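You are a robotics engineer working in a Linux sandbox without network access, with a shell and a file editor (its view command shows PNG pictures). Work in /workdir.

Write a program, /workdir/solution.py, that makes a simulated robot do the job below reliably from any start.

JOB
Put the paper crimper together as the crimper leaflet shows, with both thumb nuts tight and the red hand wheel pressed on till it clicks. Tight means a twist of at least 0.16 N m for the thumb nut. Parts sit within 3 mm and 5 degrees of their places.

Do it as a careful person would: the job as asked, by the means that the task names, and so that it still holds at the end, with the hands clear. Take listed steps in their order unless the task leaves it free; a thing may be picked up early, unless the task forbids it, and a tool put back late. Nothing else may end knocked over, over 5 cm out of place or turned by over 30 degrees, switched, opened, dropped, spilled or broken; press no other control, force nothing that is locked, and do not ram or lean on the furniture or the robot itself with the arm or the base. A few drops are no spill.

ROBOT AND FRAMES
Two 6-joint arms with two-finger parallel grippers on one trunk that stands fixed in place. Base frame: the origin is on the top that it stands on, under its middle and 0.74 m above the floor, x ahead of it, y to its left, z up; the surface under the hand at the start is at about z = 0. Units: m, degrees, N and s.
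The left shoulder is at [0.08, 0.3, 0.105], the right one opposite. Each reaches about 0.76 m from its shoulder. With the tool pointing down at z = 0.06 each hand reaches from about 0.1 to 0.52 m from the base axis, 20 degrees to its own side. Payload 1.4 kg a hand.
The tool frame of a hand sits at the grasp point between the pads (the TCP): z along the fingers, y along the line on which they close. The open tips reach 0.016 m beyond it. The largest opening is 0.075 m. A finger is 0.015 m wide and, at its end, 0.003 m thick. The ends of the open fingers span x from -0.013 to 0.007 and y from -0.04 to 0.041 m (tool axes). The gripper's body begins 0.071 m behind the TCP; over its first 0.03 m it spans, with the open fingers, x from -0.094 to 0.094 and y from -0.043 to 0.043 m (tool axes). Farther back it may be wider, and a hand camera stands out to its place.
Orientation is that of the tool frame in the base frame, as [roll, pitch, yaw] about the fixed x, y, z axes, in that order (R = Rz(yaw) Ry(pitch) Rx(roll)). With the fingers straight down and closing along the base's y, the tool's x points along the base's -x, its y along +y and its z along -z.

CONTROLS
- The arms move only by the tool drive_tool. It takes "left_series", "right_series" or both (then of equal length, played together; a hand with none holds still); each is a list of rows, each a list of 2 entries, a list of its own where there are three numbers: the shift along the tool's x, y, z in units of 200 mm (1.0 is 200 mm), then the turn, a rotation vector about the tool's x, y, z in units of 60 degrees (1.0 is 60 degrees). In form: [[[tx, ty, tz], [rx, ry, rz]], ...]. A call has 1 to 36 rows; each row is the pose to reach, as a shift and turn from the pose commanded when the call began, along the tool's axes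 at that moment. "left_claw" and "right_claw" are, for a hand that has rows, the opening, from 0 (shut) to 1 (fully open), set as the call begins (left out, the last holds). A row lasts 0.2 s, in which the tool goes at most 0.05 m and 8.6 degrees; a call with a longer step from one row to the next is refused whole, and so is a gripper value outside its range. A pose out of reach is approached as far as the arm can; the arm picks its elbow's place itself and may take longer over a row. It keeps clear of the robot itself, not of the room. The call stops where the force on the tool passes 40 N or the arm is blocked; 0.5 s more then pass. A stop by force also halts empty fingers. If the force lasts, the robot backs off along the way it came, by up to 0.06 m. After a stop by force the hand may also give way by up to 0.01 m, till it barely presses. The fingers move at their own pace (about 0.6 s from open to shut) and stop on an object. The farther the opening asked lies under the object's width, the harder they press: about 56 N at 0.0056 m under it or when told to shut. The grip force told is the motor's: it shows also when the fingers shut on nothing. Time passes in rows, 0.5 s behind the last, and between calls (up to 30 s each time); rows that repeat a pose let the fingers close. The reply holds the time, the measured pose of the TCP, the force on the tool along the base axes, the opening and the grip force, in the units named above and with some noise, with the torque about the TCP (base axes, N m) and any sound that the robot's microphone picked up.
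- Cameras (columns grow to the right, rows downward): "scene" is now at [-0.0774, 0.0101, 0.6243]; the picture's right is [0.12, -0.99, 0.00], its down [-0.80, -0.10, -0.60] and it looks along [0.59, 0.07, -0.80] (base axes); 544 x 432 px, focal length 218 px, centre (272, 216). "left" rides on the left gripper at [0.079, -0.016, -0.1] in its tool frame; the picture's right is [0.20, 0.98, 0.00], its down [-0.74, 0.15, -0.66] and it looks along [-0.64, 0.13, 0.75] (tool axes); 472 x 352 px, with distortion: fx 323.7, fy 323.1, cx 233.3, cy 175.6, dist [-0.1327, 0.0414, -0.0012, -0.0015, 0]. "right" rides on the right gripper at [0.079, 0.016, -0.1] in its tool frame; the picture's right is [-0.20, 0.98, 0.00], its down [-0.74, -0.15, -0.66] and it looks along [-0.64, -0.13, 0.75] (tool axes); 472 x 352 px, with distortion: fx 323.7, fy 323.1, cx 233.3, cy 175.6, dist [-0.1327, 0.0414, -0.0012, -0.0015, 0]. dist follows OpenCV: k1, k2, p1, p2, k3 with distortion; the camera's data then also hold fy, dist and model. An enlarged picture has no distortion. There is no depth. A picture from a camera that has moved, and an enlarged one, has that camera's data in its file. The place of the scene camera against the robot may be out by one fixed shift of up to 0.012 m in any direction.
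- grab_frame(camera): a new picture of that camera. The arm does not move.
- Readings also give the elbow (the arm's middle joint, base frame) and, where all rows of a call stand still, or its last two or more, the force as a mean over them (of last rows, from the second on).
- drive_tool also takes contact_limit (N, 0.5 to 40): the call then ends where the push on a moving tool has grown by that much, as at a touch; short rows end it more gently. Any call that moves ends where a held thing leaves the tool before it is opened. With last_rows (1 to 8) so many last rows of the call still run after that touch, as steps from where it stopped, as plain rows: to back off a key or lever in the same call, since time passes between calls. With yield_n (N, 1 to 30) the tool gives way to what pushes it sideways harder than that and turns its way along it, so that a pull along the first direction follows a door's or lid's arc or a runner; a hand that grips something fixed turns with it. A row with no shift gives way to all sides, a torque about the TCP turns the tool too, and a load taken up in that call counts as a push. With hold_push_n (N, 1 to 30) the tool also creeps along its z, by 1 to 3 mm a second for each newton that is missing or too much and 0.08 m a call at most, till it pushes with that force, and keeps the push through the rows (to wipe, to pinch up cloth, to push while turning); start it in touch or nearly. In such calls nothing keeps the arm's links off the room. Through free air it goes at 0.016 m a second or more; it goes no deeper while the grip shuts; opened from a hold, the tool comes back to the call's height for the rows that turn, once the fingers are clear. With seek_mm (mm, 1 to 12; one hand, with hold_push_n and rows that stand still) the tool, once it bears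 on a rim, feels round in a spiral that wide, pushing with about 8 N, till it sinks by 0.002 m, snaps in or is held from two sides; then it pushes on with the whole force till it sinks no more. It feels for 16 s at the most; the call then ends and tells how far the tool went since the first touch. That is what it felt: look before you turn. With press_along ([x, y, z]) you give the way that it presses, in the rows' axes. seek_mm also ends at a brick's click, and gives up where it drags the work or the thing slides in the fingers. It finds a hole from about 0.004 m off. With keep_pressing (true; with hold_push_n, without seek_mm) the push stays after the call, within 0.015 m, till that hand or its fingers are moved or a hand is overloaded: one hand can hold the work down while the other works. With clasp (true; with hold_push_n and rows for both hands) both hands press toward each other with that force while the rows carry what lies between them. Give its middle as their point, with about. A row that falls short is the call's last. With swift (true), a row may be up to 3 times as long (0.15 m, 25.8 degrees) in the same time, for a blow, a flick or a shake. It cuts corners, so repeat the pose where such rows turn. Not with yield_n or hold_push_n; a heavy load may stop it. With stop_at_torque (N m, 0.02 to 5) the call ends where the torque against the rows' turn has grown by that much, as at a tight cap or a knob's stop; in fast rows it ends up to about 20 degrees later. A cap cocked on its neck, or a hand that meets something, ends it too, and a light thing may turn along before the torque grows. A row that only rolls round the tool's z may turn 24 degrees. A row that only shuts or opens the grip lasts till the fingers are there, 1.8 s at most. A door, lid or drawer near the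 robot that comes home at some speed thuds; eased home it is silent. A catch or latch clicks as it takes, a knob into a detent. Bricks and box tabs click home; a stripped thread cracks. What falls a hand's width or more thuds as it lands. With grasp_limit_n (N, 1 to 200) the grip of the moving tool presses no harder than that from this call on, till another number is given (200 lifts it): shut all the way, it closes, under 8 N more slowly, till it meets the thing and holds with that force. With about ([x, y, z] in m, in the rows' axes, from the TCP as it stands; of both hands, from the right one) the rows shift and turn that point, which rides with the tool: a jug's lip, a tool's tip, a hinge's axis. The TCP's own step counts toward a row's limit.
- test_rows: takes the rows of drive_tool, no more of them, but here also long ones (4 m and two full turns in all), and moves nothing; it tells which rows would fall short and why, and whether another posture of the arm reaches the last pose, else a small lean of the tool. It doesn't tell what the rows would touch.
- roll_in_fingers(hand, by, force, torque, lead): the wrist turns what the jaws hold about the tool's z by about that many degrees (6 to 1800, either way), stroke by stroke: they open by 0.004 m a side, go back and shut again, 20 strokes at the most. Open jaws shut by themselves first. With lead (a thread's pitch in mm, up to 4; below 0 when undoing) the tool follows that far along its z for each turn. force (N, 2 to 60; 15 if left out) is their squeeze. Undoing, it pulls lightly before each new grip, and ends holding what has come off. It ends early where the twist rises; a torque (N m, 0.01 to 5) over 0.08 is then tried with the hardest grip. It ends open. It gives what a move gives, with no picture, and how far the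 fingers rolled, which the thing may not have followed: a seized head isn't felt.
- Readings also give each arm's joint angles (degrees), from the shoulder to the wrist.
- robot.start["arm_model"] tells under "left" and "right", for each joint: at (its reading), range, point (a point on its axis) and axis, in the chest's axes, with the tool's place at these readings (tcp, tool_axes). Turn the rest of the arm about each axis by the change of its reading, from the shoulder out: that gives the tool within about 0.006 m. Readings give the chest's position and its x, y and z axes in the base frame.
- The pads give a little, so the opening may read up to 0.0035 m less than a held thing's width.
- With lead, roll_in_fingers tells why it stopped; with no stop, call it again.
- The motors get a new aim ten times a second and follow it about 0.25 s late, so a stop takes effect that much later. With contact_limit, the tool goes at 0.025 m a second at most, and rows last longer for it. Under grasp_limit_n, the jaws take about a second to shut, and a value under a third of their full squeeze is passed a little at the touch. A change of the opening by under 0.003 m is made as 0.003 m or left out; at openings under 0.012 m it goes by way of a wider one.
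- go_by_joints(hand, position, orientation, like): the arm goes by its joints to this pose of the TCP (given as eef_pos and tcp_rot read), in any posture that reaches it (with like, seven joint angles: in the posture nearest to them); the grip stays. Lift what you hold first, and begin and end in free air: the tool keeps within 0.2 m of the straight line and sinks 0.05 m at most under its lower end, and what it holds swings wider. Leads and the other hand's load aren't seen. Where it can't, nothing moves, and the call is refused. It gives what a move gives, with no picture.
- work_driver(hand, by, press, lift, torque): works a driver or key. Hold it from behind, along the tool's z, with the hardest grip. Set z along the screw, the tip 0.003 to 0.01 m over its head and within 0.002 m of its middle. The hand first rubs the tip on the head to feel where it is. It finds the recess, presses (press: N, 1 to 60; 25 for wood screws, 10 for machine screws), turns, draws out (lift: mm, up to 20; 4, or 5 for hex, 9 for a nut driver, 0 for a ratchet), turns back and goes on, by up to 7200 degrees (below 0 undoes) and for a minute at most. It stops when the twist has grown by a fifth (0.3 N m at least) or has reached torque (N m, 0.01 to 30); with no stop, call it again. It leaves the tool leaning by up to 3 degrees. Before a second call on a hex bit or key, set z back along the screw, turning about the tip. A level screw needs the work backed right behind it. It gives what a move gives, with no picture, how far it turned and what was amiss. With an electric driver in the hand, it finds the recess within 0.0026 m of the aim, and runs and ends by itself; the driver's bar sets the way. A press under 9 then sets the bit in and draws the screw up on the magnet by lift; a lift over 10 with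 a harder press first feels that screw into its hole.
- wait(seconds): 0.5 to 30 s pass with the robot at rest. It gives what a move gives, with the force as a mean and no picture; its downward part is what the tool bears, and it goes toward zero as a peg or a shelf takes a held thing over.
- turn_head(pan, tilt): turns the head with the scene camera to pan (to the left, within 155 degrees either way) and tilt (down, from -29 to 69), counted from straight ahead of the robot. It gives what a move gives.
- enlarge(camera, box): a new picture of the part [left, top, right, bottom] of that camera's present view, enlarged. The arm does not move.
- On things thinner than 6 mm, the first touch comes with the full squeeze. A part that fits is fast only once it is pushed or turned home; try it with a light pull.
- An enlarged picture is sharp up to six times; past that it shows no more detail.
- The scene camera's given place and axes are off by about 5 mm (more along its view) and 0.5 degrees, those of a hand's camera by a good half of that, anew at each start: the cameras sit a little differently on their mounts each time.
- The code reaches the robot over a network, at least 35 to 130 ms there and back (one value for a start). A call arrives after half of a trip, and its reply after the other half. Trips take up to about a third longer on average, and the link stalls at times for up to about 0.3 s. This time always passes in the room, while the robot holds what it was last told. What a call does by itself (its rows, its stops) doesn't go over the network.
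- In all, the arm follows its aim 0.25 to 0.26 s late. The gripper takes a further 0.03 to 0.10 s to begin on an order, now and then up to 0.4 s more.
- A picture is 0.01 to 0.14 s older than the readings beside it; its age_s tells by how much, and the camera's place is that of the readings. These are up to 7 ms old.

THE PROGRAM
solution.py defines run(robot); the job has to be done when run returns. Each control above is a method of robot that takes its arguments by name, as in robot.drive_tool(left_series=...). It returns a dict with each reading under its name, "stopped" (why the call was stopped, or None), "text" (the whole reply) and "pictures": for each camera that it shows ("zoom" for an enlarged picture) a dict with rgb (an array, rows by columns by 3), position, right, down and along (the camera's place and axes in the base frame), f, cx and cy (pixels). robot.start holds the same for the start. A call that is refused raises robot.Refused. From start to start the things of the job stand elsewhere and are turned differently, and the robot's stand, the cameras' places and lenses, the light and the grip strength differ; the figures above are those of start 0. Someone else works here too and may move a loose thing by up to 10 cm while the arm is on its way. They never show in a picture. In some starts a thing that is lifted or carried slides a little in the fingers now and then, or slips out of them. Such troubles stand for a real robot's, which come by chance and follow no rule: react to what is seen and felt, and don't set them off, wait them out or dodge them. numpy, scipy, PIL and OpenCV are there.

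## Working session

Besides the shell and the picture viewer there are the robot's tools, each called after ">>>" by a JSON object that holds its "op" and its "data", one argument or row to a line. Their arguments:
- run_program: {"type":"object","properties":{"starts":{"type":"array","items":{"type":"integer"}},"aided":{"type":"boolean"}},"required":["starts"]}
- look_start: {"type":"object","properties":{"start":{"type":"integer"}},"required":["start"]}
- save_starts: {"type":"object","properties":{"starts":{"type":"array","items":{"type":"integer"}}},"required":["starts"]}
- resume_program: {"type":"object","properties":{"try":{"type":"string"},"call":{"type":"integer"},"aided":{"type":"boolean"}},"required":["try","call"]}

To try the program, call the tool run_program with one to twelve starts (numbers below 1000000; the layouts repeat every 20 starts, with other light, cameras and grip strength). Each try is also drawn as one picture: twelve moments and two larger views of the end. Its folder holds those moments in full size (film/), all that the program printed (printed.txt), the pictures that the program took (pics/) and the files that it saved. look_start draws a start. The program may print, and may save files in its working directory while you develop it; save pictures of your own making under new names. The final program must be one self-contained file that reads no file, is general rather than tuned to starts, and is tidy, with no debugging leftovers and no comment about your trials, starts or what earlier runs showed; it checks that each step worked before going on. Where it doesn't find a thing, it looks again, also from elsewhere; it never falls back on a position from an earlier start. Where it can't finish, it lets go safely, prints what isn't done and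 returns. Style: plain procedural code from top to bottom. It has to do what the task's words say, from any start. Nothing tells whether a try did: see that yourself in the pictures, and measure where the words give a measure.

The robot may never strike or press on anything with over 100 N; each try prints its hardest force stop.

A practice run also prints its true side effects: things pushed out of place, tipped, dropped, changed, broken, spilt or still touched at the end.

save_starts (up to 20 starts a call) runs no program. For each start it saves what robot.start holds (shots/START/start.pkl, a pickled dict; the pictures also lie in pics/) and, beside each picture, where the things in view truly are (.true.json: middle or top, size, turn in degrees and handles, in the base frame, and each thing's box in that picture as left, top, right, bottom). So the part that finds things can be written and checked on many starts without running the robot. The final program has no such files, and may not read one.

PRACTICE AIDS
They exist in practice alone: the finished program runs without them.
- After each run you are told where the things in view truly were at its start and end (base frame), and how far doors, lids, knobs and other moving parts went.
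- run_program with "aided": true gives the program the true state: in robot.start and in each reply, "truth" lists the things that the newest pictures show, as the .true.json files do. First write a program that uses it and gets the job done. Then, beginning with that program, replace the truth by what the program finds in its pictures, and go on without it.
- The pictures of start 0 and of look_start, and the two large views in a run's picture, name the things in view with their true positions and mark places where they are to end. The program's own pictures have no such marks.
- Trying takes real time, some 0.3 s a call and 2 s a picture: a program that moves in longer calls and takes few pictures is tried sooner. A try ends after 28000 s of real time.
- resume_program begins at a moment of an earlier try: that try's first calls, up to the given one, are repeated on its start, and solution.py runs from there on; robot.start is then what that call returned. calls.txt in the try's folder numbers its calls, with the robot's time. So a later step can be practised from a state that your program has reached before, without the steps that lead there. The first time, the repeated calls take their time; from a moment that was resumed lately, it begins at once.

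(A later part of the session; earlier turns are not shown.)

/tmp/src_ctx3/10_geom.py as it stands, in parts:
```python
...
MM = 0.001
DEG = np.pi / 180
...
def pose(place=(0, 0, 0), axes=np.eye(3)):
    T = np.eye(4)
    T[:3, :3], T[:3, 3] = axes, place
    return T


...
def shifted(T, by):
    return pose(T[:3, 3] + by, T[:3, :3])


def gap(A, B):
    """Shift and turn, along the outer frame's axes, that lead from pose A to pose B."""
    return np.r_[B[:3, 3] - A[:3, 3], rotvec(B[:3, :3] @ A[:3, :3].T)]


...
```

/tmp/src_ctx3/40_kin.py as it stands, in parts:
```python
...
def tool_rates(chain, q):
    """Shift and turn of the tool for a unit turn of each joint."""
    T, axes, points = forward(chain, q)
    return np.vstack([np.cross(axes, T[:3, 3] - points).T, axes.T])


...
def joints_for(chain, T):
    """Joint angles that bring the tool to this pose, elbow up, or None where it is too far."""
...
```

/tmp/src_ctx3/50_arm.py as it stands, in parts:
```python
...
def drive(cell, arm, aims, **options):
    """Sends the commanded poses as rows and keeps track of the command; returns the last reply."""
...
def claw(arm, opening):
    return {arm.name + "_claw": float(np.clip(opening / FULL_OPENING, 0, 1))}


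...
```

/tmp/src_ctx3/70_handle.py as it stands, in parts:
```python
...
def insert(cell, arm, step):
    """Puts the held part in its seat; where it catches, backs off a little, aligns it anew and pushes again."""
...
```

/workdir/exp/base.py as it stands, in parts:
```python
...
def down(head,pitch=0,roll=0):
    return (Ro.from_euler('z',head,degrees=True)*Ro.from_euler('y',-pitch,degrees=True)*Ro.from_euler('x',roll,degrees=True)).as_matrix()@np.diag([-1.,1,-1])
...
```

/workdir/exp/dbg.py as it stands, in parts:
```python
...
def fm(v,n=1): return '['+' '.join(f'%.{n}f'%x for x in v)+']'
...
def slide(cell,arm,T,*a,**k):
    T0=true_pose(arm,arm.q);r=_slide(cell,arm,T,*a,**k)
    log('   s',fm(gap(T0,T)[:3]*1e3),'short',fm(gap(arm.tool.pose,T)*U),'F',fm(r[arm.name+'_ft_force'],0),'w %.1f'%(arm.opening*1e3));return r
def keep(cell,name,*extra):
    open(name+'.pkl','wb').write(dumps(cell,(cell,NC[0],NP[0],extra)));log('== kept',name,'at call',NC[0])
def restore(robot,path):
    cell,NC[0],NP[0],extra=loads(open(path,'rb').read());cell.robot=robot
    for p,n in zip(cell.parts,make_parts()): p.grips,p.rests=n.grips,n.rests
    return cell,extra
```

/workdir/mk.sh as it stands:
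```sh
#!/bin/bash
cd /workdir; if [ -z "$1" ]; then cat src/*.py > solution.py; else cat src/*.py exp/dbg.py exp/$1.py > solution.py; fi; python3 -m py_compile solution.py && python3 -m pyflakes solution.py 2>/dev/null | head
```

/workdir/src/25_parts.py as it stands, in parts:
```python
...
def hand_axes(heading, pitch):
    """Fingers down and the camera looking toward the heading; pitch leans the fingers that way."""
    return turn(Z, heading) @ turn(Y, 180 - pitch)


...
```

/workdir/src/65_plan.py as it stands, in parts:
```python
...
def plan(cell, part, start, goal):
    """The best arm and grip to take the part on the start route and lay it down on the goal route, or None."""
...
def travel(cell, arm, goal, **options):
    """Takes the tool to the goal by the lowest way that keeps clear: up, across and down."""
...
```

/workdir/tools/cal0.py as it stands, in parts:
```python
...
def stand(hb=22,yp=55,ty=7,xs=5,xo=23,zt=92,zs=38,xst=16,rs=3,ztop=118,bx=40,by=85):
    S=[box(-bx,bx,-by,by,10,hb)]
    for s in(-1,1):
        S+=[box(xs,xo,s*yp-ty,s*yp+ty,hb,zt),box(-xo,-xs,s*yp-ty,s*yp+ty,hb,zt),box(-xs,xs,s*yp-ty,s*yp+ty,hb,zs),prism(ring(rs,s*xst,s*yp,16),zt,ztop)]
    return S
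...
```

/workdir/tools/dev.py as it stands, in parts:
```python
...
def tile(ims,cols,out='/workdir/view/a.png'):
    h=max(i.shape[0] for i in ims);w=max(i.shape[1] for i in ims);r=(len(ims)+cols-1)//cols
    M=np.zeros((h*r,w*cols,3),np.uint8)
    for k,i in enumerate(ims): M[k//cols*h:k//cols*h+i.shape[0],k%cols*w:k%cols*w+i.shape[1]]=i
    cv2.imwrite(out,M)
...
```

```bash
cd /workdir && cat runs/021_start18/printed.txt | cut -c1-230 | head -60
```

```text
   s [0.0 0.0 30.0] short [-0.1 0.5 -0.6 0.1 0.2 0.0] F [-3 2 -3] w 40.1
right 5.141156160084822 [397.1 229.4 35.8 -97.9 97.5 45.4] 0.055
 L61 c501 hand  ok sup 0.89/92 0.48/92 0.86/44 0.73/86 dT [-1.3 1.8 -1.5 -0.1 0.1 0.1] dP [-0.5 -1.4 0.0 0.5 0.0 0.5] at [97.1 184.8 29.3 0.3 0.0 0.5]
   s [-0.6 -1.1 -16.2] short [1.1 0.7 3.6 0.4 -0.1 0.1] F [-4 -4 -1] w 54.9
 L62 c505 hand  ok sup 0.99/58 0.74/60 0.00/0 0.97/63 dT [-0.2 -0.6 -1.8 -0.2 0.1 -0.0] dP [1.0 0.4 -0.3 -1.4 -0.1 -0.3] at [98.0 185.2 29.0 -1.1 -0.0 0.2]
   s [2.3 1.9 -8.8] short [-2.4 -0.9 -9.5 -0.9 0.6 0.0] F [-4 -5 -0] w 54.9
 L63 c509 hand  ok sup 1.00/56 0.77/58 1.00/16 1.00/63 dT [-0.1 0.1 -0.1 -0.0 -0.1 0.0] dP [-0.1 0.3 0.1 0.2 0.2 -1.3] at [98.0 185.5 29.1 -0.9 0.2 -1.2]
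   n [7.5 2.6 5.5 0.4 0.7 1.6] got [5.1 1.8 4.1 -0.3 0.1 1.3] dq [-0.1 0.2 1.1 -1.0 -0.4 1.3]
   n [2.5 0.7 1.4 0.7 0.5 0.3] got [-0.0 0.0 0.3 0.0 -0.1 0.3] dq [0.0 0.0 0.0 -0.1 0.1 0.3]
   n [2.5 0.7 1.1 0.7 0.6 -0.0] got [9.4 2.9 2.7 -0.5 1.0 0.6] dq [0.0 -0.1 1.7 -0.2 -0.1 -0.1]
   s [0.0 0.0 40.0] short [0.2 -0.4 -5.8 -0.4 0.3 -0.0] F [-7 -8 -3] w 37.8
 L64 c518 hand  ok sup 1.00/42 0.69/46 0.82/68 0.83/264 dT [0.0 -1.1 0.3 0.0 0.0 -0.1] dP [-0.1 0.8 1.0 -4.9 0.0 -0.3] at [1.4 -104.8 46.7 -5.1 0.1 -0.1]
   s [-1.5 8.3 -2.0] short [-0.6 -0.0 0.0 0.2 0.1 -0.2] F [2 1 -1] w 37.8
   n [-0.5 1.5 0.1 0.2 0.1 -0.2] got [-0.2 -0.3 0.0 -0.0 0.8 -0.5] dq [-0.1 0.0 -0.1 0.1 -0.0 0.9]
   n [-0.3 1.7 0.1 0.2 -0.7 0.4] got [-0.1 0.0 0.3 0.1 0.2 -0.3] dq [-0.0 -0.1 0.1 -0.2 0.1 0.5]
   n [-0.2 1.7 -0.2 0.1 -0.9 0.7] got [-0.1 0.0 0.2 -0.0 0.3 -0.2] dq [0.0 0.0 -0.1 0.2 -0.1 0.3]
   n [-0.1 1.7 -0.4 0.2 -1.2 0.8] got [0.4 -0.0 -0.2 -0.0 -0.6 0.4] dq [-0.0 0.0 0.0 -0.0 -0.0 -0.9]
   n [-0.5 1.7 -0.2 0.2 -0.6 0.4] got [-0.1 0.0 -0.1 -0.0 0.3 -0.2] dq [0.0 0.0 -0.1 0.1 -0.0 0.5]
   n [-0.4 1.7 -0.1 0.2 -0.9 0.6] got [-0.3 0.1 0.2 0.0 0.4 -0.3] dq [-0.0 -0.0 -0.0 0.0 0.0 0.6]
 L65 c528 hand  ok sup 0.98/45 0.62/46 0.77/80 0.69/283 dT [-0.6 -0.4 0.1 0.0 0.1 -0.1] dP [-0.1 -0.6 -0.4 -2.9 -0.0 -0.0] at [-0.8 -97.6 45.7 -3.1 1.4 -1.0]
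   n [0.5 2.6 0.6 3.1 -1.4 1.0] got [0.7 0.2 0.5 0.2 -1.9 1.3] dq [0.0 -0.2 0.2 -0.2 -0.2 -2.3]
   n [-0.1 2.4 0.1 2.9 0.4 -0.3] got [-0.1 0.0 -0.1 0.0 0.2 -0.1] dq [0.0 0.0 0.0 -0.0 0.0 0.4]
   n [-0.1 2.4 0.2 2.8 0.3 -0.2] got [0.0 0.2 0.1 -0.0 0.5 -0.3] dq [0.1 0.1 -0.1 0.1 0.0 0.5]
   n [-0.1 2.2 0.1 2.9 -0.2 0.1] got [-0.1 0.1 0.1 0.0 0.2 -0.2] dq [-0.1 -0.0 0.0 -0.1 0.0 0.3]
   n [0.0 2.2 -0.0 2.8 -0.4 0.3] got [-0.0 -0.0 0.1 -0.0 0.0 0.0] dq [-0.0 -0.0 -0.0 0.1 -0.0 -0.0]
   n [0.0 2.2 -0.1 2.8 -0.4 0.3] got [-0.0 -0.0 -0.0 0.0 -0.0 -0.0] dq [-0.0 -0.0 0.0 -0.0 -0.0 -0.1]
 L66 c537 hand  ok sup 0.96/48 0.66/49 0.75/78 0.69/290 dT [-0.1 -0.3 -0.1 -0.0 0.0 -0.1] dP [0.0 -0.3 -0.1 -1.2 -0.0 0.1] at [-0.2 -97.7 46.1 -4.1 0.4 -0.3]
   n [0.1 2.7 0.4 4.1 -0.4 0.3] got [0.8 0.1 0.1 0.0 -1.0 0.6] dq [0.2 0.0 -0.0 0.0 -0.1 -1.2]
   n [-0.6 2.7 0.3 4.1 0.6 -0.4] got [-0.9 0.4 0.3 0.2 0.1 0.3] dq [-0.0 0.0 -0.0 0.1 -0.3 -0.1]
   n [0.3 2.2 0.1 3.9 0.5 -0.6] got [0.3 0.0 0.1 0.0 -0.4 0.2] dq [0.0 -0.0 0.0 -0.1 0.0 -0.4]
   n [-0.0 2.2 -0.1 3.9 0.9 -0.9] got [-0.0 -0.0 0.0 0.0 -0.0 0.0] dq [0.0 -0.0 0.0 -0.0 0.0 0.1]
   n [0.0 2.2 -0.1 3.8 0.9 -0.9] got [-0.0 0.0 0.2 0.0 -0.1 -0.0] dq [-0.1 -0.1 0.0 -0.0 0.0 0.0]
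   n [0.0 2.2 -0.2 3.8 0.9 -0.9] got [0.1 0.1 0.1 0.0 -0.0 -0.0] dq [0.1 -0.0 0.0 -0.1 0.0 0.1]
 L67 c546 hand  ok sup 1.00/50 0.69/50 0.74/80 0.71/295 dT [-0.1 0.0 0.1 -0.0 0.0 -0.0] dP [-0.0 -0.2 -0.1 -0.7 -0.0 -0.1] at [0.1 -97.3 46.7 -4.5 -1.0 0.7]
   n [0.0 2.3 -0.2 4.5 1.0 -0.7] got [0.0 0.0 0.0 -0.0 0.1 0.0] dq [-0.0 0.0 -0.1 0.1 -0.1 -0.1]
   n [-0.0 2.3 -0.2 4.5 0.9 -0.7] got [0.0 0.0 0.0 0.0 0.0 0.0] dq [0.0 0.0 0.0 0.0 0.0 0.0]
   n [-0.0 2.3 -0.2 4.5 0.9 -0.7] got [-0.1 0.1 0.3 0.1 0.1 -0.1] dq [-0.1 -0.1 0.0 -0.1 -0.1 0.3]
   n [0.1 2.3 -0.4 4.5 0.8 -0.6] got [-0.2 0.1 0.0 -0.0 0.3 -0.1] dq [-0.1 0.0 -0.1 0.1 -0.0 0.2]
   n [0.3 2.2 -0.5 4.5 0.6 -0.5] got [0.1 0.1 0.1 0.0 -0.0 -0.0] dq [-0.0 -0.0 0.1 -0.1 0.1 0.1]
   n [0.3 2.1 -0.6 4.5 0.6 -0.5] got [-0.2 -0.0 0.0 -0.0 0.2 -0.1] dq [-0.0 0.0 -0.0 0.0 0.0 0.3]
 L68 c555 hand  ok sup 0.98/49 0.70/50 0.77/79 0.70/302 dT [0.1 -0.1 -0.1 -0.0 0.0 -0.1] dP [0.1 -0.0 0.0 0.1 -0.0 0.1] at [-0.2 -97.2 47.1 -4.4 -0.4 0.4]
   n [0.3 2.2 -0.6 4.4 0.4 -0.4] got [0.3 -0.7 -0.8 -0.3 0.5 -0.6] dq [0.1 0.0 0.0 0.0 0.6 0.7]
   n [-0.1 2.9 0.2 4.7 -0.1 0.2] got [0.3 0.0 0.1 0.0 -0.5 0.2] dq [0.0 -0.0 0.0 -0.0 -0.0 -0.6]
   n [-0.4 2.9 0.2 4.7 0.4 -0.0] got [-0.3 0.4 0.7 0.1 0.1 0.1] dq [-0.0 0.0 -0.1 0.1 -0.4 -0.0]
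   n [-0.0 2.5 -0.5 4.6 0.3 -0.2] got [0.3 2.1 -1.1 3.4 3.3 0.4] dq [-1.9 2.2 0.1 -2.0 -4.8 1.6]
   n [-0.4 0.4 0.6 1.2 -3.1 -0.5] got [-0.7 0.7 1.1 0.4 -0.2 0.4] dq [-0.0 -0.1 0.0 -0.0 -0.5 -0.5]
   n [0.3 -0.3 -0.5 0.8 -2.9 -0.9] got [0.0 -0.3 0.0 -0.1 0.3 -0.4] dq [0.1 -0.1 0.0 -0.0 0.4 0.7]
 L69 c564 hand  ok sup 0.86/50 0.68/54 0.66/87 0.72/276 dT [0.8 -0.7 -0.4 -0.1 -0.0 -0.2] dP [0.2 -0.8 -0.0 -1.3 -0.0 -0.0] at [0.8 -96.5 45.8 -2.3 3.2 0.3]
   n [-0.8 1.5 0.2 2.3 -3.2 -0.3] got [-1.0 0.0 -0.3 -0.0 1.4 -0.7] dq [0.0 0.1 -0.0 0.0 -0.1 1.5]
   n [0.2 1.5 0.5 2.4 -4.5 0.4] got [0.6 0.3 0.3 0.1 -1.0 0.6] dq [0.1 0.0 -0.0 -0.0 -0.2 -1.3]
   n [-0.4 1.2 0.2 2.2 -3.6 -0.2] got [-0.7 0.3 -0.2 0.1 0.6 -0.1] dq [-0.1 0.1 -0.0 0.0 -0.2 0.7]
   n [0.3 0.9 0.4 2.2 -4.2 -0.1] got [0.1 0.3 0.6 0.2 -0.9 0.7] dq [0.0 -0.1 0.0 -0.0 -0.2 -1.3]
   n [0.2 0.6 -0.2 2.0 -3.2 -0.8] got [0.4 0.1 0.5 0.0 -0.5 0.2] dq [0.1 -0.1 -0.0 0.0 0.1 -0.5]
   n [-0.1 0.5 -0.7 1.9 -2.8 -1.0] got [-0.4 -0.2 -0.3 -0.1 1.0 -0.7] dq [-0.0 0.0 0.0 -0.1 0.3 1.4]
 L70 c573 hand  ok sup 0.88/51 0.65/56 0.73/84 0.69/276 dT [0.0 -0.3 -0.1 -0.1 0.0 -0.1] dP [0.2 -0.1 -0.2 -0.8 -0.0 -0.1] at [0.0 -96.1 46.1 -3.0 3.8 0.1]
   n [-0.0 1.1 0.1 3.0 -3.8 -0.1] got [-0.1 -0.0 -0.1 -0.0 0.1 0.0] dq [-0.0 0.1 -0.1 0.2 -0.1 -0.2]
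   n [0.0 1.1 0.2 3.0 -3.9 -0.1] got [0.3 -0.1 0.2 0.0 -0.5 0.1] dq [0.0 -0.1 0.1 -0.1 0.1 -0.4]
   n [-0.3 1.2 -0.1 3.0 -3.4 -0.2] got [-0.2 0.1 -0.0 0.0 0.4 -0.2] dq [-0.1 0.0 -0.0 -0.0 -0.1 0.7]
   n [-0.1 1.1 -0.1 3.0 -3.9 0.0] got [0.1 0.1 -0.1 -0.0 0.1 0.0] dq [0.0 0.1 -0.1 0.1 -0.0 -0.0]
   n [-0.2 1.0 -0.0 3.0 -3.9 0.0] got [0.0 0.1 0.2 0.1 -0.0 -0.1] dq [0.1 -0.1 0.1 -0.2 0.1 0.2]
```

```bash
cd /workdir && python3 - <<'E'
import sys;sys.path.insert(0,'/workdir/tools')
from dev import *
ims=[]
for k,js in((61,(1,2)),(64,(1,2)),(72,(1,2))):
    st,pics=pickle.load(open(f'runs/021_start18/L{k:03d}.pkl','rb'))
    ims+=[cv2.imdecode(pics[j]['rgb'],1)[:352] if j==1 else cv2.imdecode(pics[j]['rgb'],1)[40:392,36:508] for j in js]
tile([ims[i] for i in(0,2,4,1,3,5)],3)
E
```

```text
(no output)
```

View /workdir/view/a.png

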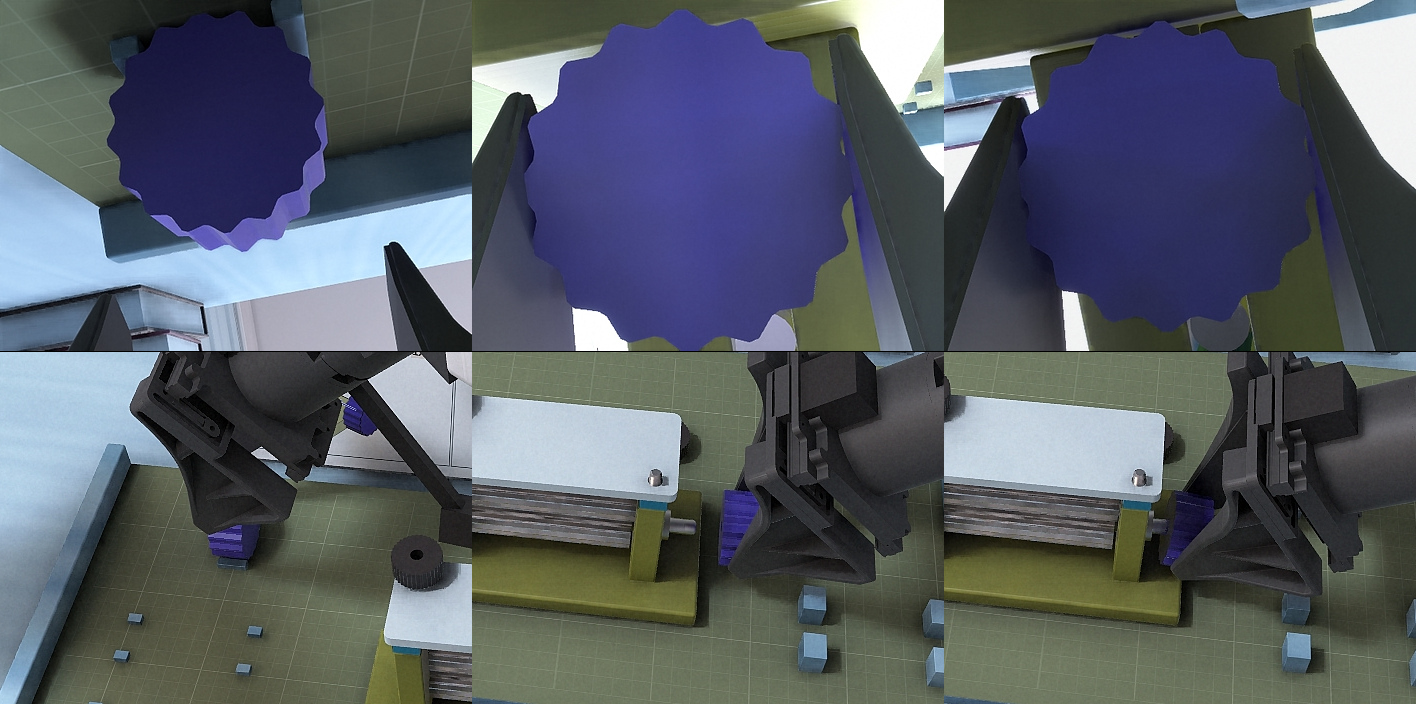

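```bash
cd /workdir
cat > exp/e13.py <<'E'
def tr(r):
    o=''
    for t in r.get('truth',{}).get('things',[]) if isinstance(r.get('truth'),dict) else r.get('truth',[]):
        if t['name'] in('hand wheel','crimper stand'): o+=' %s %s %.0f'%(t['name'][-5:],fm(np.array(t['centre'])*1e3,0),t['yaw'])
    return o
def tau(arm,r): return tool_rates(arm.chain,arm.q).T@-np.r_[r[arm.name+'_ft_force'],r[arm.name+'_wrist_torque']]
def run(robot):
    cell,(part,step)=restore(robot,'/workdir/runs/021_start18/w1.pkl');left,arm=cell.arms
    G=cell.stand.pose@pose(np.array([-8,10,110])*MM,hand_axes(-90,30))@pose(-16*MM*Z)
    print(travel(cell,left,shifted(G,.015*Z),**claw(left,0)));left.touching=True;slide(cell,left,G)
    for a,D,ds in((left,-Z,(4,8,12,16)),(arm,Y,(0,4,8))):
        q0=a.q;T=a.reading;A=[];B=[]
        for d in ds:
            r=drive(cell,a,[shifted(T,D*d*MM)]*4);lag=joints_for(a.chain,a.command)-a.q
            print(a.name,d,'F',fm(r[a.name+'_ft_force']),'lag',fm(lag/DEG),'tau',fm(tau(a,r),2),'k',fm(tau(a,r)/lag,0),'dx',fm(gap(T,a.reading)*U))
    keep(cell,'w2',part,step)
    r=drive(cell,arm,[arm.command]*8,hold_push_n=10,press_along=list(arm.reading[:3,:3].T@Y));print([l for l in r['text'].split('\n') if l[:5] not in('left_','right','chest')])
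E
./mk.sh e13
```

```text
(no output)
```

>>> {"op": "resume_program", "data": {
  "try": "021_start18",
  "call": 595,
  "aided": true
}}

```text
start 18: the program ran to its end; ended at 935 s after 10 calls; force stops 0; side effects: crimper board is still touched; pc bridge is still touched; pc knob is still touched; picture: runs/022_start18/film.png
truly, at the start (base frame, m): driving roller middle [0.265, 0.24, 0.024], turned 12.0 degrees; idler roller middle [0.327, 0.246, 0.024], turned -4.0 degrees; pressure block middle [0.269, -0.096, 0.024], turned -90.0 degrees; pressure block middle [0.269, -0.162, 0.024], turned -90.0 degrees; bridge plate middle [0.363, -0.136, 0.023], turned -90.0 degrees; thumb nut middle [0.442, -0.015, 0.017], turned 46.0 degrees; thumb nut middle [0.382, -0.013, 0.017], turned -51.0 degrees; hand wheel middle [0.404, 0.236, 0.03], turned -180.0 degrees; crimper stand middle [0.305, 0.05, 0.064], turned -90.0 degrees; crimper project board middle [0.337, 0.05, 0.014], turned -90.0 degrees; crimper leaflet middle [0.577, 0.05, 0.133], turned -90.0 degrees; red twine spool middle [0.677, -0.48, 0.04], turned 90.0 degrees; green twine spool middle [0.637, -0.56, 0.04], turned 90.0 degrees; purple scrapbook album middle [0.617, 0.625, 0.048], turned -95.0 degrees; grey scrapbook album middle [0.617, 0.625, 0.016], turned -87.0 degrees
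truly, at the end (base frame, m): driving roller middle [0.306, 0.042, 0.046], turned -180.0 degrees; idler roller middle [0.305, 0.05, 0.073], turned 1.0 degrees; pressure block middle [0.306, 0.106, 0.091], turned -90.0 degrees; pressure block middle [0.306, -0.005, 0.091], turned -90.0 degrees; bridge plate middle [0.306, 0.05, 0.107], turned -89.0 degrees; thumb nut middle [0.322, 0.106, 0.117], turned 59.0 degrees; thumb nut middle [0.382, -0.013, 0.017], turned -51.0 degrees; hand wheel middle [0.306, -0.034, 0.044], turned 128.0 degrees; crimper stand middle [0.305, 0.051, 0.064], turned -90.0 degrees; crimper project board middle [0.337, 0.05, 0.014], turned -90.0 degrees; crimper leaflet middle [0.577, 0.05, 0.133], turned -90.0 degrees
True
   s [-0.8 -2.6 -13.8] short [0.8 -2.9 -3.3 -0.5 -0.5 -0.3] F [2 -1 5] w 0.0
left 4 F [2.6 -1.3 5.0] lag [0.1 0.1 0.9 -0.9 -0.0 -0.0] tau [0.28 1.37 2.09 0.82 -0.03 0.10] k [178 1123 136 -49 496 -540] dx [0.2 0.5 0.2 0.0 -0.0 0.1]
left 8 F [3.6 -1.8 7.7] lag [-0.0 0.2 1.6 -1.7 -0.0 -0.1] tau [0.38 2.19 3.18 1.22 0.04 0.14] k [-5691 530 116 -42 -956 -136] dx [-0.2 0.1 0.1 -0.1 -0.1 0.0]
left 12 F [3.2 -0.5 9.9] lag [0.0 0.7 1.9 -2.0 0.0 -0.1] tau [0.61 2.86 3.56 1.05 -0.04 0.12] k [1050 248 108 -30 -58 -78] dx [-0.2 0.2 -0.2 -0.4 -0.4 0.1]
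left 16 F [3.1 -0.4 12.0] lag [0.0 1.2 2.1 -2.3 0.0 -0.1] tau [0.59 3.55 4.23 1.19 0.04 0.15] k [725 174 113 -30 58 -129] dx [-0.3 0.4 -0.4 -0.6 -0.7 0.1]
right 0 F [0.5 -2.4 0.3] lag [0.1 0.0 -0.0 -0.1 -0.1 0.1] tau [0.62 0.12 -0.07 -0.03 -0.13 0.11] k [370 228 3446 11 107 71] dx [0.3 -0.7 -0.2 -0.1 -0.0 -0.1]
right 4 F [-0.2 -5.2 1.2] lag [0.8 0.4 -0.2 -1.0 0.4 0.9] tau [1.04 0.35 -0.37 -0.22 -0.03 0.10] k [78 57 128 13 -4 6] dx [0.1 -0.4 -0.2 -0.1 0.0 -0.0]
right 8 F [-0.7 -9.5 2.9] lag [1.3 0.7 -0.4 -1.7 0.8 1.7] tau [1.92 1.05 -0.36 -0.18 0.09 0.19] k [83 82 54 6 7 7] dx [-0.1 0.0 -0.3 -0.2 0.0 -0.0]
== kept w2 at call 604
['time_s: 935.2', 'head pan, tilt: [7.7, 52.1]']
```

```bash
cd /workdir && ls && wc -l src/*.py && cat mk.sh
```

```text
__pycache__
exp
mk.sh
pics
runs
shots
solution.py
src
start0
tools
view
   81 src/10_geom.py
  152 src/20_shapes.py
   61 src/25_parts.py
  189 src/30_see.py
   62 src/40_kin.py
  183 src/50_arm.py
   97 src/55_look.py
  117 src/60_find.py
  194 src/65_plan.py
  191 src/70_handle.py
 1327 total
#!/bin/bash
cd /workdir; if [ -z "$1" ]; then cat src/*.py > solution.py; else cat src/*.py exp/dbg.py exp/$1.py > solution.py; fi; python3 -m py_compile solution.py && python3 -m pyflakes solution.py 2>/dev/null | head
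```

```bash
cd /workdir && cat src/00* src/10_geom.py src/20_shapes.py src/25_parts.py 2>/dev/null
```

```text
from types import SimpleNamespace as Record

import cv2
import numpy as np
from scipy.spatial import ConvexHull
from scipy.spatial.transform import Rotation

MM = 0.001
DEG = np.pi / 180
X, Y, Z = np.eye(3)


# ---------------------------------------------------------------- poses, as 4 x 4 matrices

def pose(place=(0, 0, 0), axes=np.eye(3)):
    T = np.eye(4)
    T[:3, :3], T[:3, 3] = axes, place
    return T


def unit(v):
    return np.asarray(v, float) / np.maximum(np.linalg.norm(v, axis=-1, keepdims=True), 1e-12)


def spin(vector):
    return cv2.Rodrigues(np.asarray(vector, float))[0]


def turn(axis, degrees):
    return spin(degrees * DEG * unit(axis))


def rotvec(axes):
    return Rotation.from_matrix(axes).as_rotvec()


def angle(a, b):
    return np.arccos(np.clip(unit(a) @ unit(b), -1, 1)) / DEG


def inverse(T):
    return pose(-T[:3, :3].T @ T[:3, 3], T[:3, :3].T)


def carry(T, points):
    return np.asarray(points) @ T[:3, :3].T + T[:3, 3]


def shifted(T, by):
    return pose(T[:3, 3] + by, T[:3, :3])


def gap(A, B):
    """Shift and turn, along the outer frame's axes, that lead from pose A to pose B."""
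    return np.r_[B[:3, 3] - A[:3, 3], rotvec(B[:3, :3] @ A[:3, :3].T)]


def stepped(T, step):
    return pose(T[:3, 3] + step[:3], spin(step[3:]) @ T[:3, :3])


def own_gap(A, B):
    """The same, along A's own axes."""
    return gap(np.eye(4), inverse(A) @ B)


def own_step(T, step):
    return T @ pose(step[:3], spin(step[3:]))


def frame(T, parent=None):
    """A pose that pictures can correct, possibly riding on another one."""
    return Record(pose=T, parent=parent)


def world(node):
    return node.pose if node.parent is None else world(node.parent) @ node.pose


def rides_on(node, other):
    return node is not None and (node is other or rides_on(node.parent, other))


# ---------------------------------------------------------------- shapes made of convex solids (sizes in mm)

TEAL, GREEN, WARM, PALE, BRASS, RED, DARK = range(7)


def ring(radius, x=0.0, y=0.0, sides=32):
    a = np.arange(sides) * 2 * np.pi / sides
    return np.c_[x + radius * np.cos(a), y + radius * np.sin(a)]


def prism(outline, low, high):
    return np.array([[x, y, z] for z in (low, high) for x, y in outline]) * MM


def box(x0, x1, y0, y1, low, high):
    return prism([(x0, y0), (x1, y0), (x1, y1), (x0, y1)], low, high)


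def axle(radius, y0, y1):
    return prism(ring(radius), y0, y1)[:, [0, 2, 1]]


def hole(radius, x, y, z):
    """Edge points of a hole's rim in a level face at height z, which looks away from z = 0."""
    out = np.c_[ring(1, sides=24), np.zeros(24)]
    normal = np.sign(z) * Z - 0.02 * out
    return np.c_[(np.array([x, y, z]) + radius * out) * MM, np.cross(Z, out), normal, normal, -out]


def edges_of(corners, spacing):
    """Points on a solid's edges: place, direction, the two faces' normals and the way out."""
    hull, rows = ConvexHull(corners), []
    for i, (face, others) in enumerate(zip(hull.simplices, hull.neighbors)):
        for k, j in enumerate(others):
            n1, n2 = hull.equations[i, :3], hull.equations[j, :3]
            if j > i and n1 @ n2 < 0.9999:
                a, b = corners[np.delete(face, k)]
                count = max(1, int(np.linalg.norm(b - a) / spacing))
                places = a + np.outer(np.arange(count) + 0.5, b - a) / count
                rows.append(np.c_[places, np.tile(np.r_[unit(b - a), n1, n2, unit(n1 + n2)], (count, 1))])
    return np.vstack(rows)


def shape(tint, solids, spacing, holes=(), sheen=0.0):
    """The solids' planes, bounding balls and free edge points; sheen is how readily it mirrors other colours."""
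    planes = [np.unique(ConvexHull(s).equations.round(8), axis=0) for s in solids]
    edges = list(holes)
    for i, solid in enumerate(solids):
        e = edges_of(solid, spacing * MM)
        for p in planes[:i] + planes[i + 1:]:
            e = e[(e[:, :3] @ p[:, :3].T + p[:, 3]).max(1) > 1e-5]
        edges.append(e)
    balls = [(s.mean(0), np.linalg.norm(s - s.mean(0), axis=1).max()) for s in solids]
    edges, corners = np.vstack(edges), np.vstack(solids)
    probes = np.vstack([corners, edges[:, :3]])
    probes = probes[np.unique((probes / (3 * MM)).round(), axis=0, return_index=True)[1]]
    return Record(tint=tint, sheen=sheen, planes=planes, balls=balls, edges=edges, corners=corners, probes=probes)


def hidden(points, eye, things):
    """Which of the points the things hide from the eye."""
    out = np.zeros(len(points), bool)
    for form, node in things:
        T = world(node)
        start, rays = carry(inverse(T), eye), (points - eye) @ T[:3, :3]
        ways = unit(rays)
        for p, (middle, radius) in zip(form.planes, form.balls):
            near = ((middle - start) ** 2).sum() - (ways @ (middle - start)) ** 2 < radius ** 2
            if near.any():
                height, rate = p[:, :3] @ start + p[:, 3] + 1e-4, rays[near] @ p[:, :3].T
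                t = -height / np.where(np.abs(rate) < 1e-12, 1e-12, rate)
                enter, leave = np.where(rate < 0, t, 0).max(1), np.where(rate >= 0, t, 1).min(1)
                out[near] |= np.maximum(enter, 0) < np.minimum(leave, 1)
    return out


def depth_outside(points, things):
    """How far each point lies outside the nearest solid; below zero inside."""
    out = np.full(len(points), 1.0)
    for form, node in things:
        local = carry(inverse(world(node)), points)
        for p, (middle, radius) in zip(form.planes, form.balls):
            near = ((local - middle) ** 2).sum(1) < (radius + 0.03) ** 2
            if near.any():
                out[near] = np.minimum(out[near], (local[near] @ p[:, :3].T + p[:, 3]).max(1))
    return out


def distance(movers, things):
    """The least gap between two sets of things."""
    points = [np.vstack([carry(world(node), form.probes) for form, node in group]) for group in (movers, things)]
    return min(depth_outside(points[0], things).min(), depth_outside(points[1], movers).min())


# ---------------------------------------------------------------- the crimper, about the stand's middle on the table

SIDES = (1, -1)
MAT_TOP, POST_TOP, STUD_TOP = 10, 93, 117.7
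STAND = shape(TEAL, [box(-40, 40, -85, 85, MAT_TOP, 22)]
              + [box(x0, x1, 55 * s - 7, 55 * s + 7, 22, top) for s in SIDES
                 for x0, x1, top in ((-23, -5.5, POST_TOP), (-5.5, 5.5, 40), (5.5, 23, POST_TOP))], 2.5)
STUDS = shape(WARM, [prism(ring(3, 17 * s, 55 * s, 16), POST_TOP, STUD_TOP) for s in SIDES], 2)
MAT = shape(GREEN, [box(-93, 156.5, -285, 285, MAT_TOP - 0.5, MAT_TOP)], 8)
RAILS = shape(WARM, [box(-93, 156.5, 273.8 * s, 285 * s, MAT_TOP, 27) for s in SIDES], 10)
PEGS = shape(WARM, [box(x - 7, x + 7, y - 6, y + 6, MAT_TOP, 26.5) for x in (-50, -22) for y in (-146, -212)], 4)
RISERS = shape(WARM, [box(38, 78, y - 5, y + 5, MAT_TOP, 20) for y in (-146, -226)], 4)
CHOCKS = shape(WARM, [box(x + 13 * a - 3, x + 13 * a + 3, y + 36 * b - 4, y + 36 * b + 4, MAT_TOP, 15)
                      for x, y in ((22, 196), (-40, 200)) for a in SIDES for b in SIDES]
               + [box(x - 3, x + 3, 178, 194, MAT_TOP, 16) for x in (83, 115)], 10)
BOARD = shape(WARM, [box(-93, 156.5, -285, 285, 0, MAT_TOP - 0.5)], 100)
TABLE = shape(WARM, [box(-600, 600, -900, 900, -30, 0)], 1000)
LEAFLET = shape(PALE, [np.array([(x, y, z) for x, z in ((170, 0), (310, 265), (370, 0)) for y in (-300, 300)]) * MM], 30)

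ROLLER = [axle(13.3, -47, 47), axle(5, 47, 61)]
IDLER = shape(PALE, ROLLER + [axle(5, -61, -47)], 2, sheen=0.4)
DRIVER = shape(PALE, ROLLER + [axle(5, -63, -47), axle(8, -67, -63), axle(3.8, -81, -67)], 2, sheen=0.4)
BLOCK = shape(BRASS, [box(-23, 23, -7, 7, -5, 5), box(-5, 5, -6, 6, -20, -5)], 1.2,
              [hole(3.5, x, 0, z) for x in (-17, 17) for z in (-5, 5)], sheen=0.2)
PLATE = shape(PALE, [prism(np.vstack([ring(4, 21 * a, 62 * b, 16) for a in SIDES for b in SIDES]), -3, 3)], 2,
              [hole(3.5, 17 * s, 55 * s, z) for s in SIDES for z in (-3, 3)])
NUT = shape(DARK, [prism(ring(12.8, sides=48), -4, 7), prism(ring(6), -7, -4)], 1.5, [hole(3.2, 0, 0, 7)])
WHEEL = shape(RED, [prism(ring(19, sides=48), -10, 10)[:, [0, 2, 1]]], 1.5,
              [hole(4, 0, 0, 10).reshape(-1, 5, 3)[..., [0, 2, 1]].reshape(-1, 15)])


# ---------------------------------------------------------------- the hand, about the TCP

def finger(side):
    """One finger beside its pad's plane, from cross sections: z, x of back and front, inner y, outer y of both."""
    cuts = [(16, -5.8, 5.1, 0, 2.9, 2.9), (3.8, -17, 5.3, 0, 5.1, 0.5), (-9.7, -28.3, 5.1, 0.6, 7.3, 1),
            (-55.4, -69.9, 5.7, 3.6, 25.9, 15)]
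    layers = [[(front, inner, z), (front, a, z), (back, inner, z), (back, b, z)] for z, back, front, inner, a, b in cuts]
    return shape(DARK, [np.array(low + high) * [1, side, 1] * MM for low, high in zip(layers, layers[1:])], 1.5)


def knuckle(side):
    wedge = [(x, y * side, z) for x, z in ((6, -55), (-50, -36), (-94, -53), (-94, -80), (6, -80))
             for y in (2, 27 if z < -50 else 14)]
    return shape(DARK, [np.array(wedge) * MM], 8)


FINGERS = [finger(s) for s in SIDES]
KNUCKLES = [knuckle(s) for s in SIDES]
PALMS = {s: shape(DARK, [box(-94, 6, -45, 45, -101, -69), prism(ring(33, -44, 0, 8), -205, -101),
                         prism([(-15, -3 * s - 8), (-15, -3 * s + 8), (66, -16 * s - 8), (66, -16 * s + 8)], -117, -103)], 10)
         for s in SIDES}
LENS = shape(DARK, [box(-14, 14, -14, 14, -26, 1.5)], 8)
TRUNK = shape(DARK, [prism(ring(50, sides=8), 0, 40), prism(ring(28, sides=8), 40, 600)]
              + [prism(ring(60, 60, 300 * s, 8), 0, 150) for s in SIDES], 30)
LINK = shape(DARK, [prism(ring(50, sides=8), -45, 305)], 100)


# ---------------------------------------------------------------- the parts and the leaflet's steps

def hand_axes(heading, pitch):
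    """Fingers down and the camera looking toward the heading; pitch leans the fingers that way."""
    return turn(Z, heading) @ turn(Y, 180 - pitch)


def grips(heading, width, reaches, floor, cost=0.0):
    """Tool poses on a part: the tips reach past its middle, but not below the floor (mm)."""
    out = []
    for pitch in range(-140, 141, 5):
        axes = hand_axes(heading, pitch)
        for k, reach in enumerate(reaches):
            tip = reach * axes[:, 2]
            tip[2] = max(tip[2], floor + 5.5 * abs(np.sin(pitch * DEG)))
            out.append(Record(pose=pose((tip - 16 * axes[:, 2]) * MM, axes), width=width * MM, cost=cost + k))
    return out


def make_part(name, form, holds, rests=(), twins=(), round_about=np.zeros(3)):
    """Rests are the further ways in which it can lie, first on its side; twins are the turns that leave it the same."""
    node = frame(np.eye(4))
    return Record(name=name, form=form, frame=node, thing=(form, node), grips=holds, round_about=round_about,
                  rests=[np.eye(3), *rests], twins=[pose(axes=R) for R in (np.eye(3), *twins)],
                  radius=np.linalg.norm(form.corners, axis=1).max(), known=False, placed=False)


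def make_parts():
    half_turn, steps, over = [turn(Z, 180)], range(15, 360, 15), [turn(X, 90), turn(X, 180)]
    roller = grips(90, 27, (8, 4), -8) + grips(-90, 27, (8, 4), -8)
    block = grips(0, 14, (5, 2), -4.2) + grips(90, 46, (5, 3), -4.2, cost=2)
    wheel = grips(90, 39, (8, 5), -8) + grips(-90, 39, (8, 5), -8)
    return ([make_part("driving roller", DRIVER, roller, round_about=Y),
             make_part("idler roller", IDLER, roller, twins=half_turn, round_about=Y),
             make_part("bridge plate", PLATE, grips(90, 50, (6, 1.5), -6), twins=half_turn),
             make_part("hand wheel", WHEEL, wheel, [turn(X, -90), turn(X, 90)], [turn(Y, a) for a in steps], Y)]
            + [make_part("pressure block", BLOCK, block, over + [turn(Y, 38)], half_turn) for _ in SIDES]
            + [make_part("thumb nut", NUT, grips(0, 26, (4, 2), -4), over, [turn(Z, a) for a in steps], Z) for _ in SIDES])


def step_of(label, name, seat, key, entry, pitches, shift, tilt, way=-Z):
    """A part goes along the way to its seat. Over the last mm, the entry, it fits closely, first at the key point.

    The pitches are the hand's least, best and greatest one there; shift and tilt tell how well it must be in line.
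    """
    return Record(label=label, name=name, seat=np.array(seat) * MM, key=np.array(key) * MM, entry=entry * MM, way=way,
                  pitches=pitches, tolerance=spread(shift, tilt), twin=np.eye(4), part=None)


def make_steps():
    posts, close = [("left", 1), ("right", -1)], (0.35, 0.35, 2)
    return ([step_of(name, name, (0, 0, z), (0, 0, 0), 105.5 - z, (0, 25, 45), (0.9, 0.45, 2), (0.9, 30, 0.8))
             for name, z in (("driving roller", 45.6), ("idler roller", 72.6))]
            + [step_of(side + " pressure block", "pressure block", (0, 55 * s, 98.7), (17 * s, 0, -5), STUD_TOP - 93.7,
                       (-10, 12, 40), close, (2, 1.5, 1.5)) for side, s in posts]
            + [step_of("bridge plate", "bridge plate", (0, 0, 107), (0, 0, -3), STUD_TOP - 104, (0, 20, 45), close, (0.8, 1.5, 0.3))]
            + [step_of(side + " thumb nut", "thumb nut", (17 * s, 55 * s, 117), (0, 0, -7), STUD_TOP - 110,
                       (15, 18, 25), close, (1.5, 1.5, 30)) for side, s in posts]
            + [step_of("hand wheel", "hand wheel", (0, -78, 45.6), (0, 10, 0), 13, (35, 55, 65), (0.35, 2, 0.35), (1.5, 10, 1.5), Y)])
```

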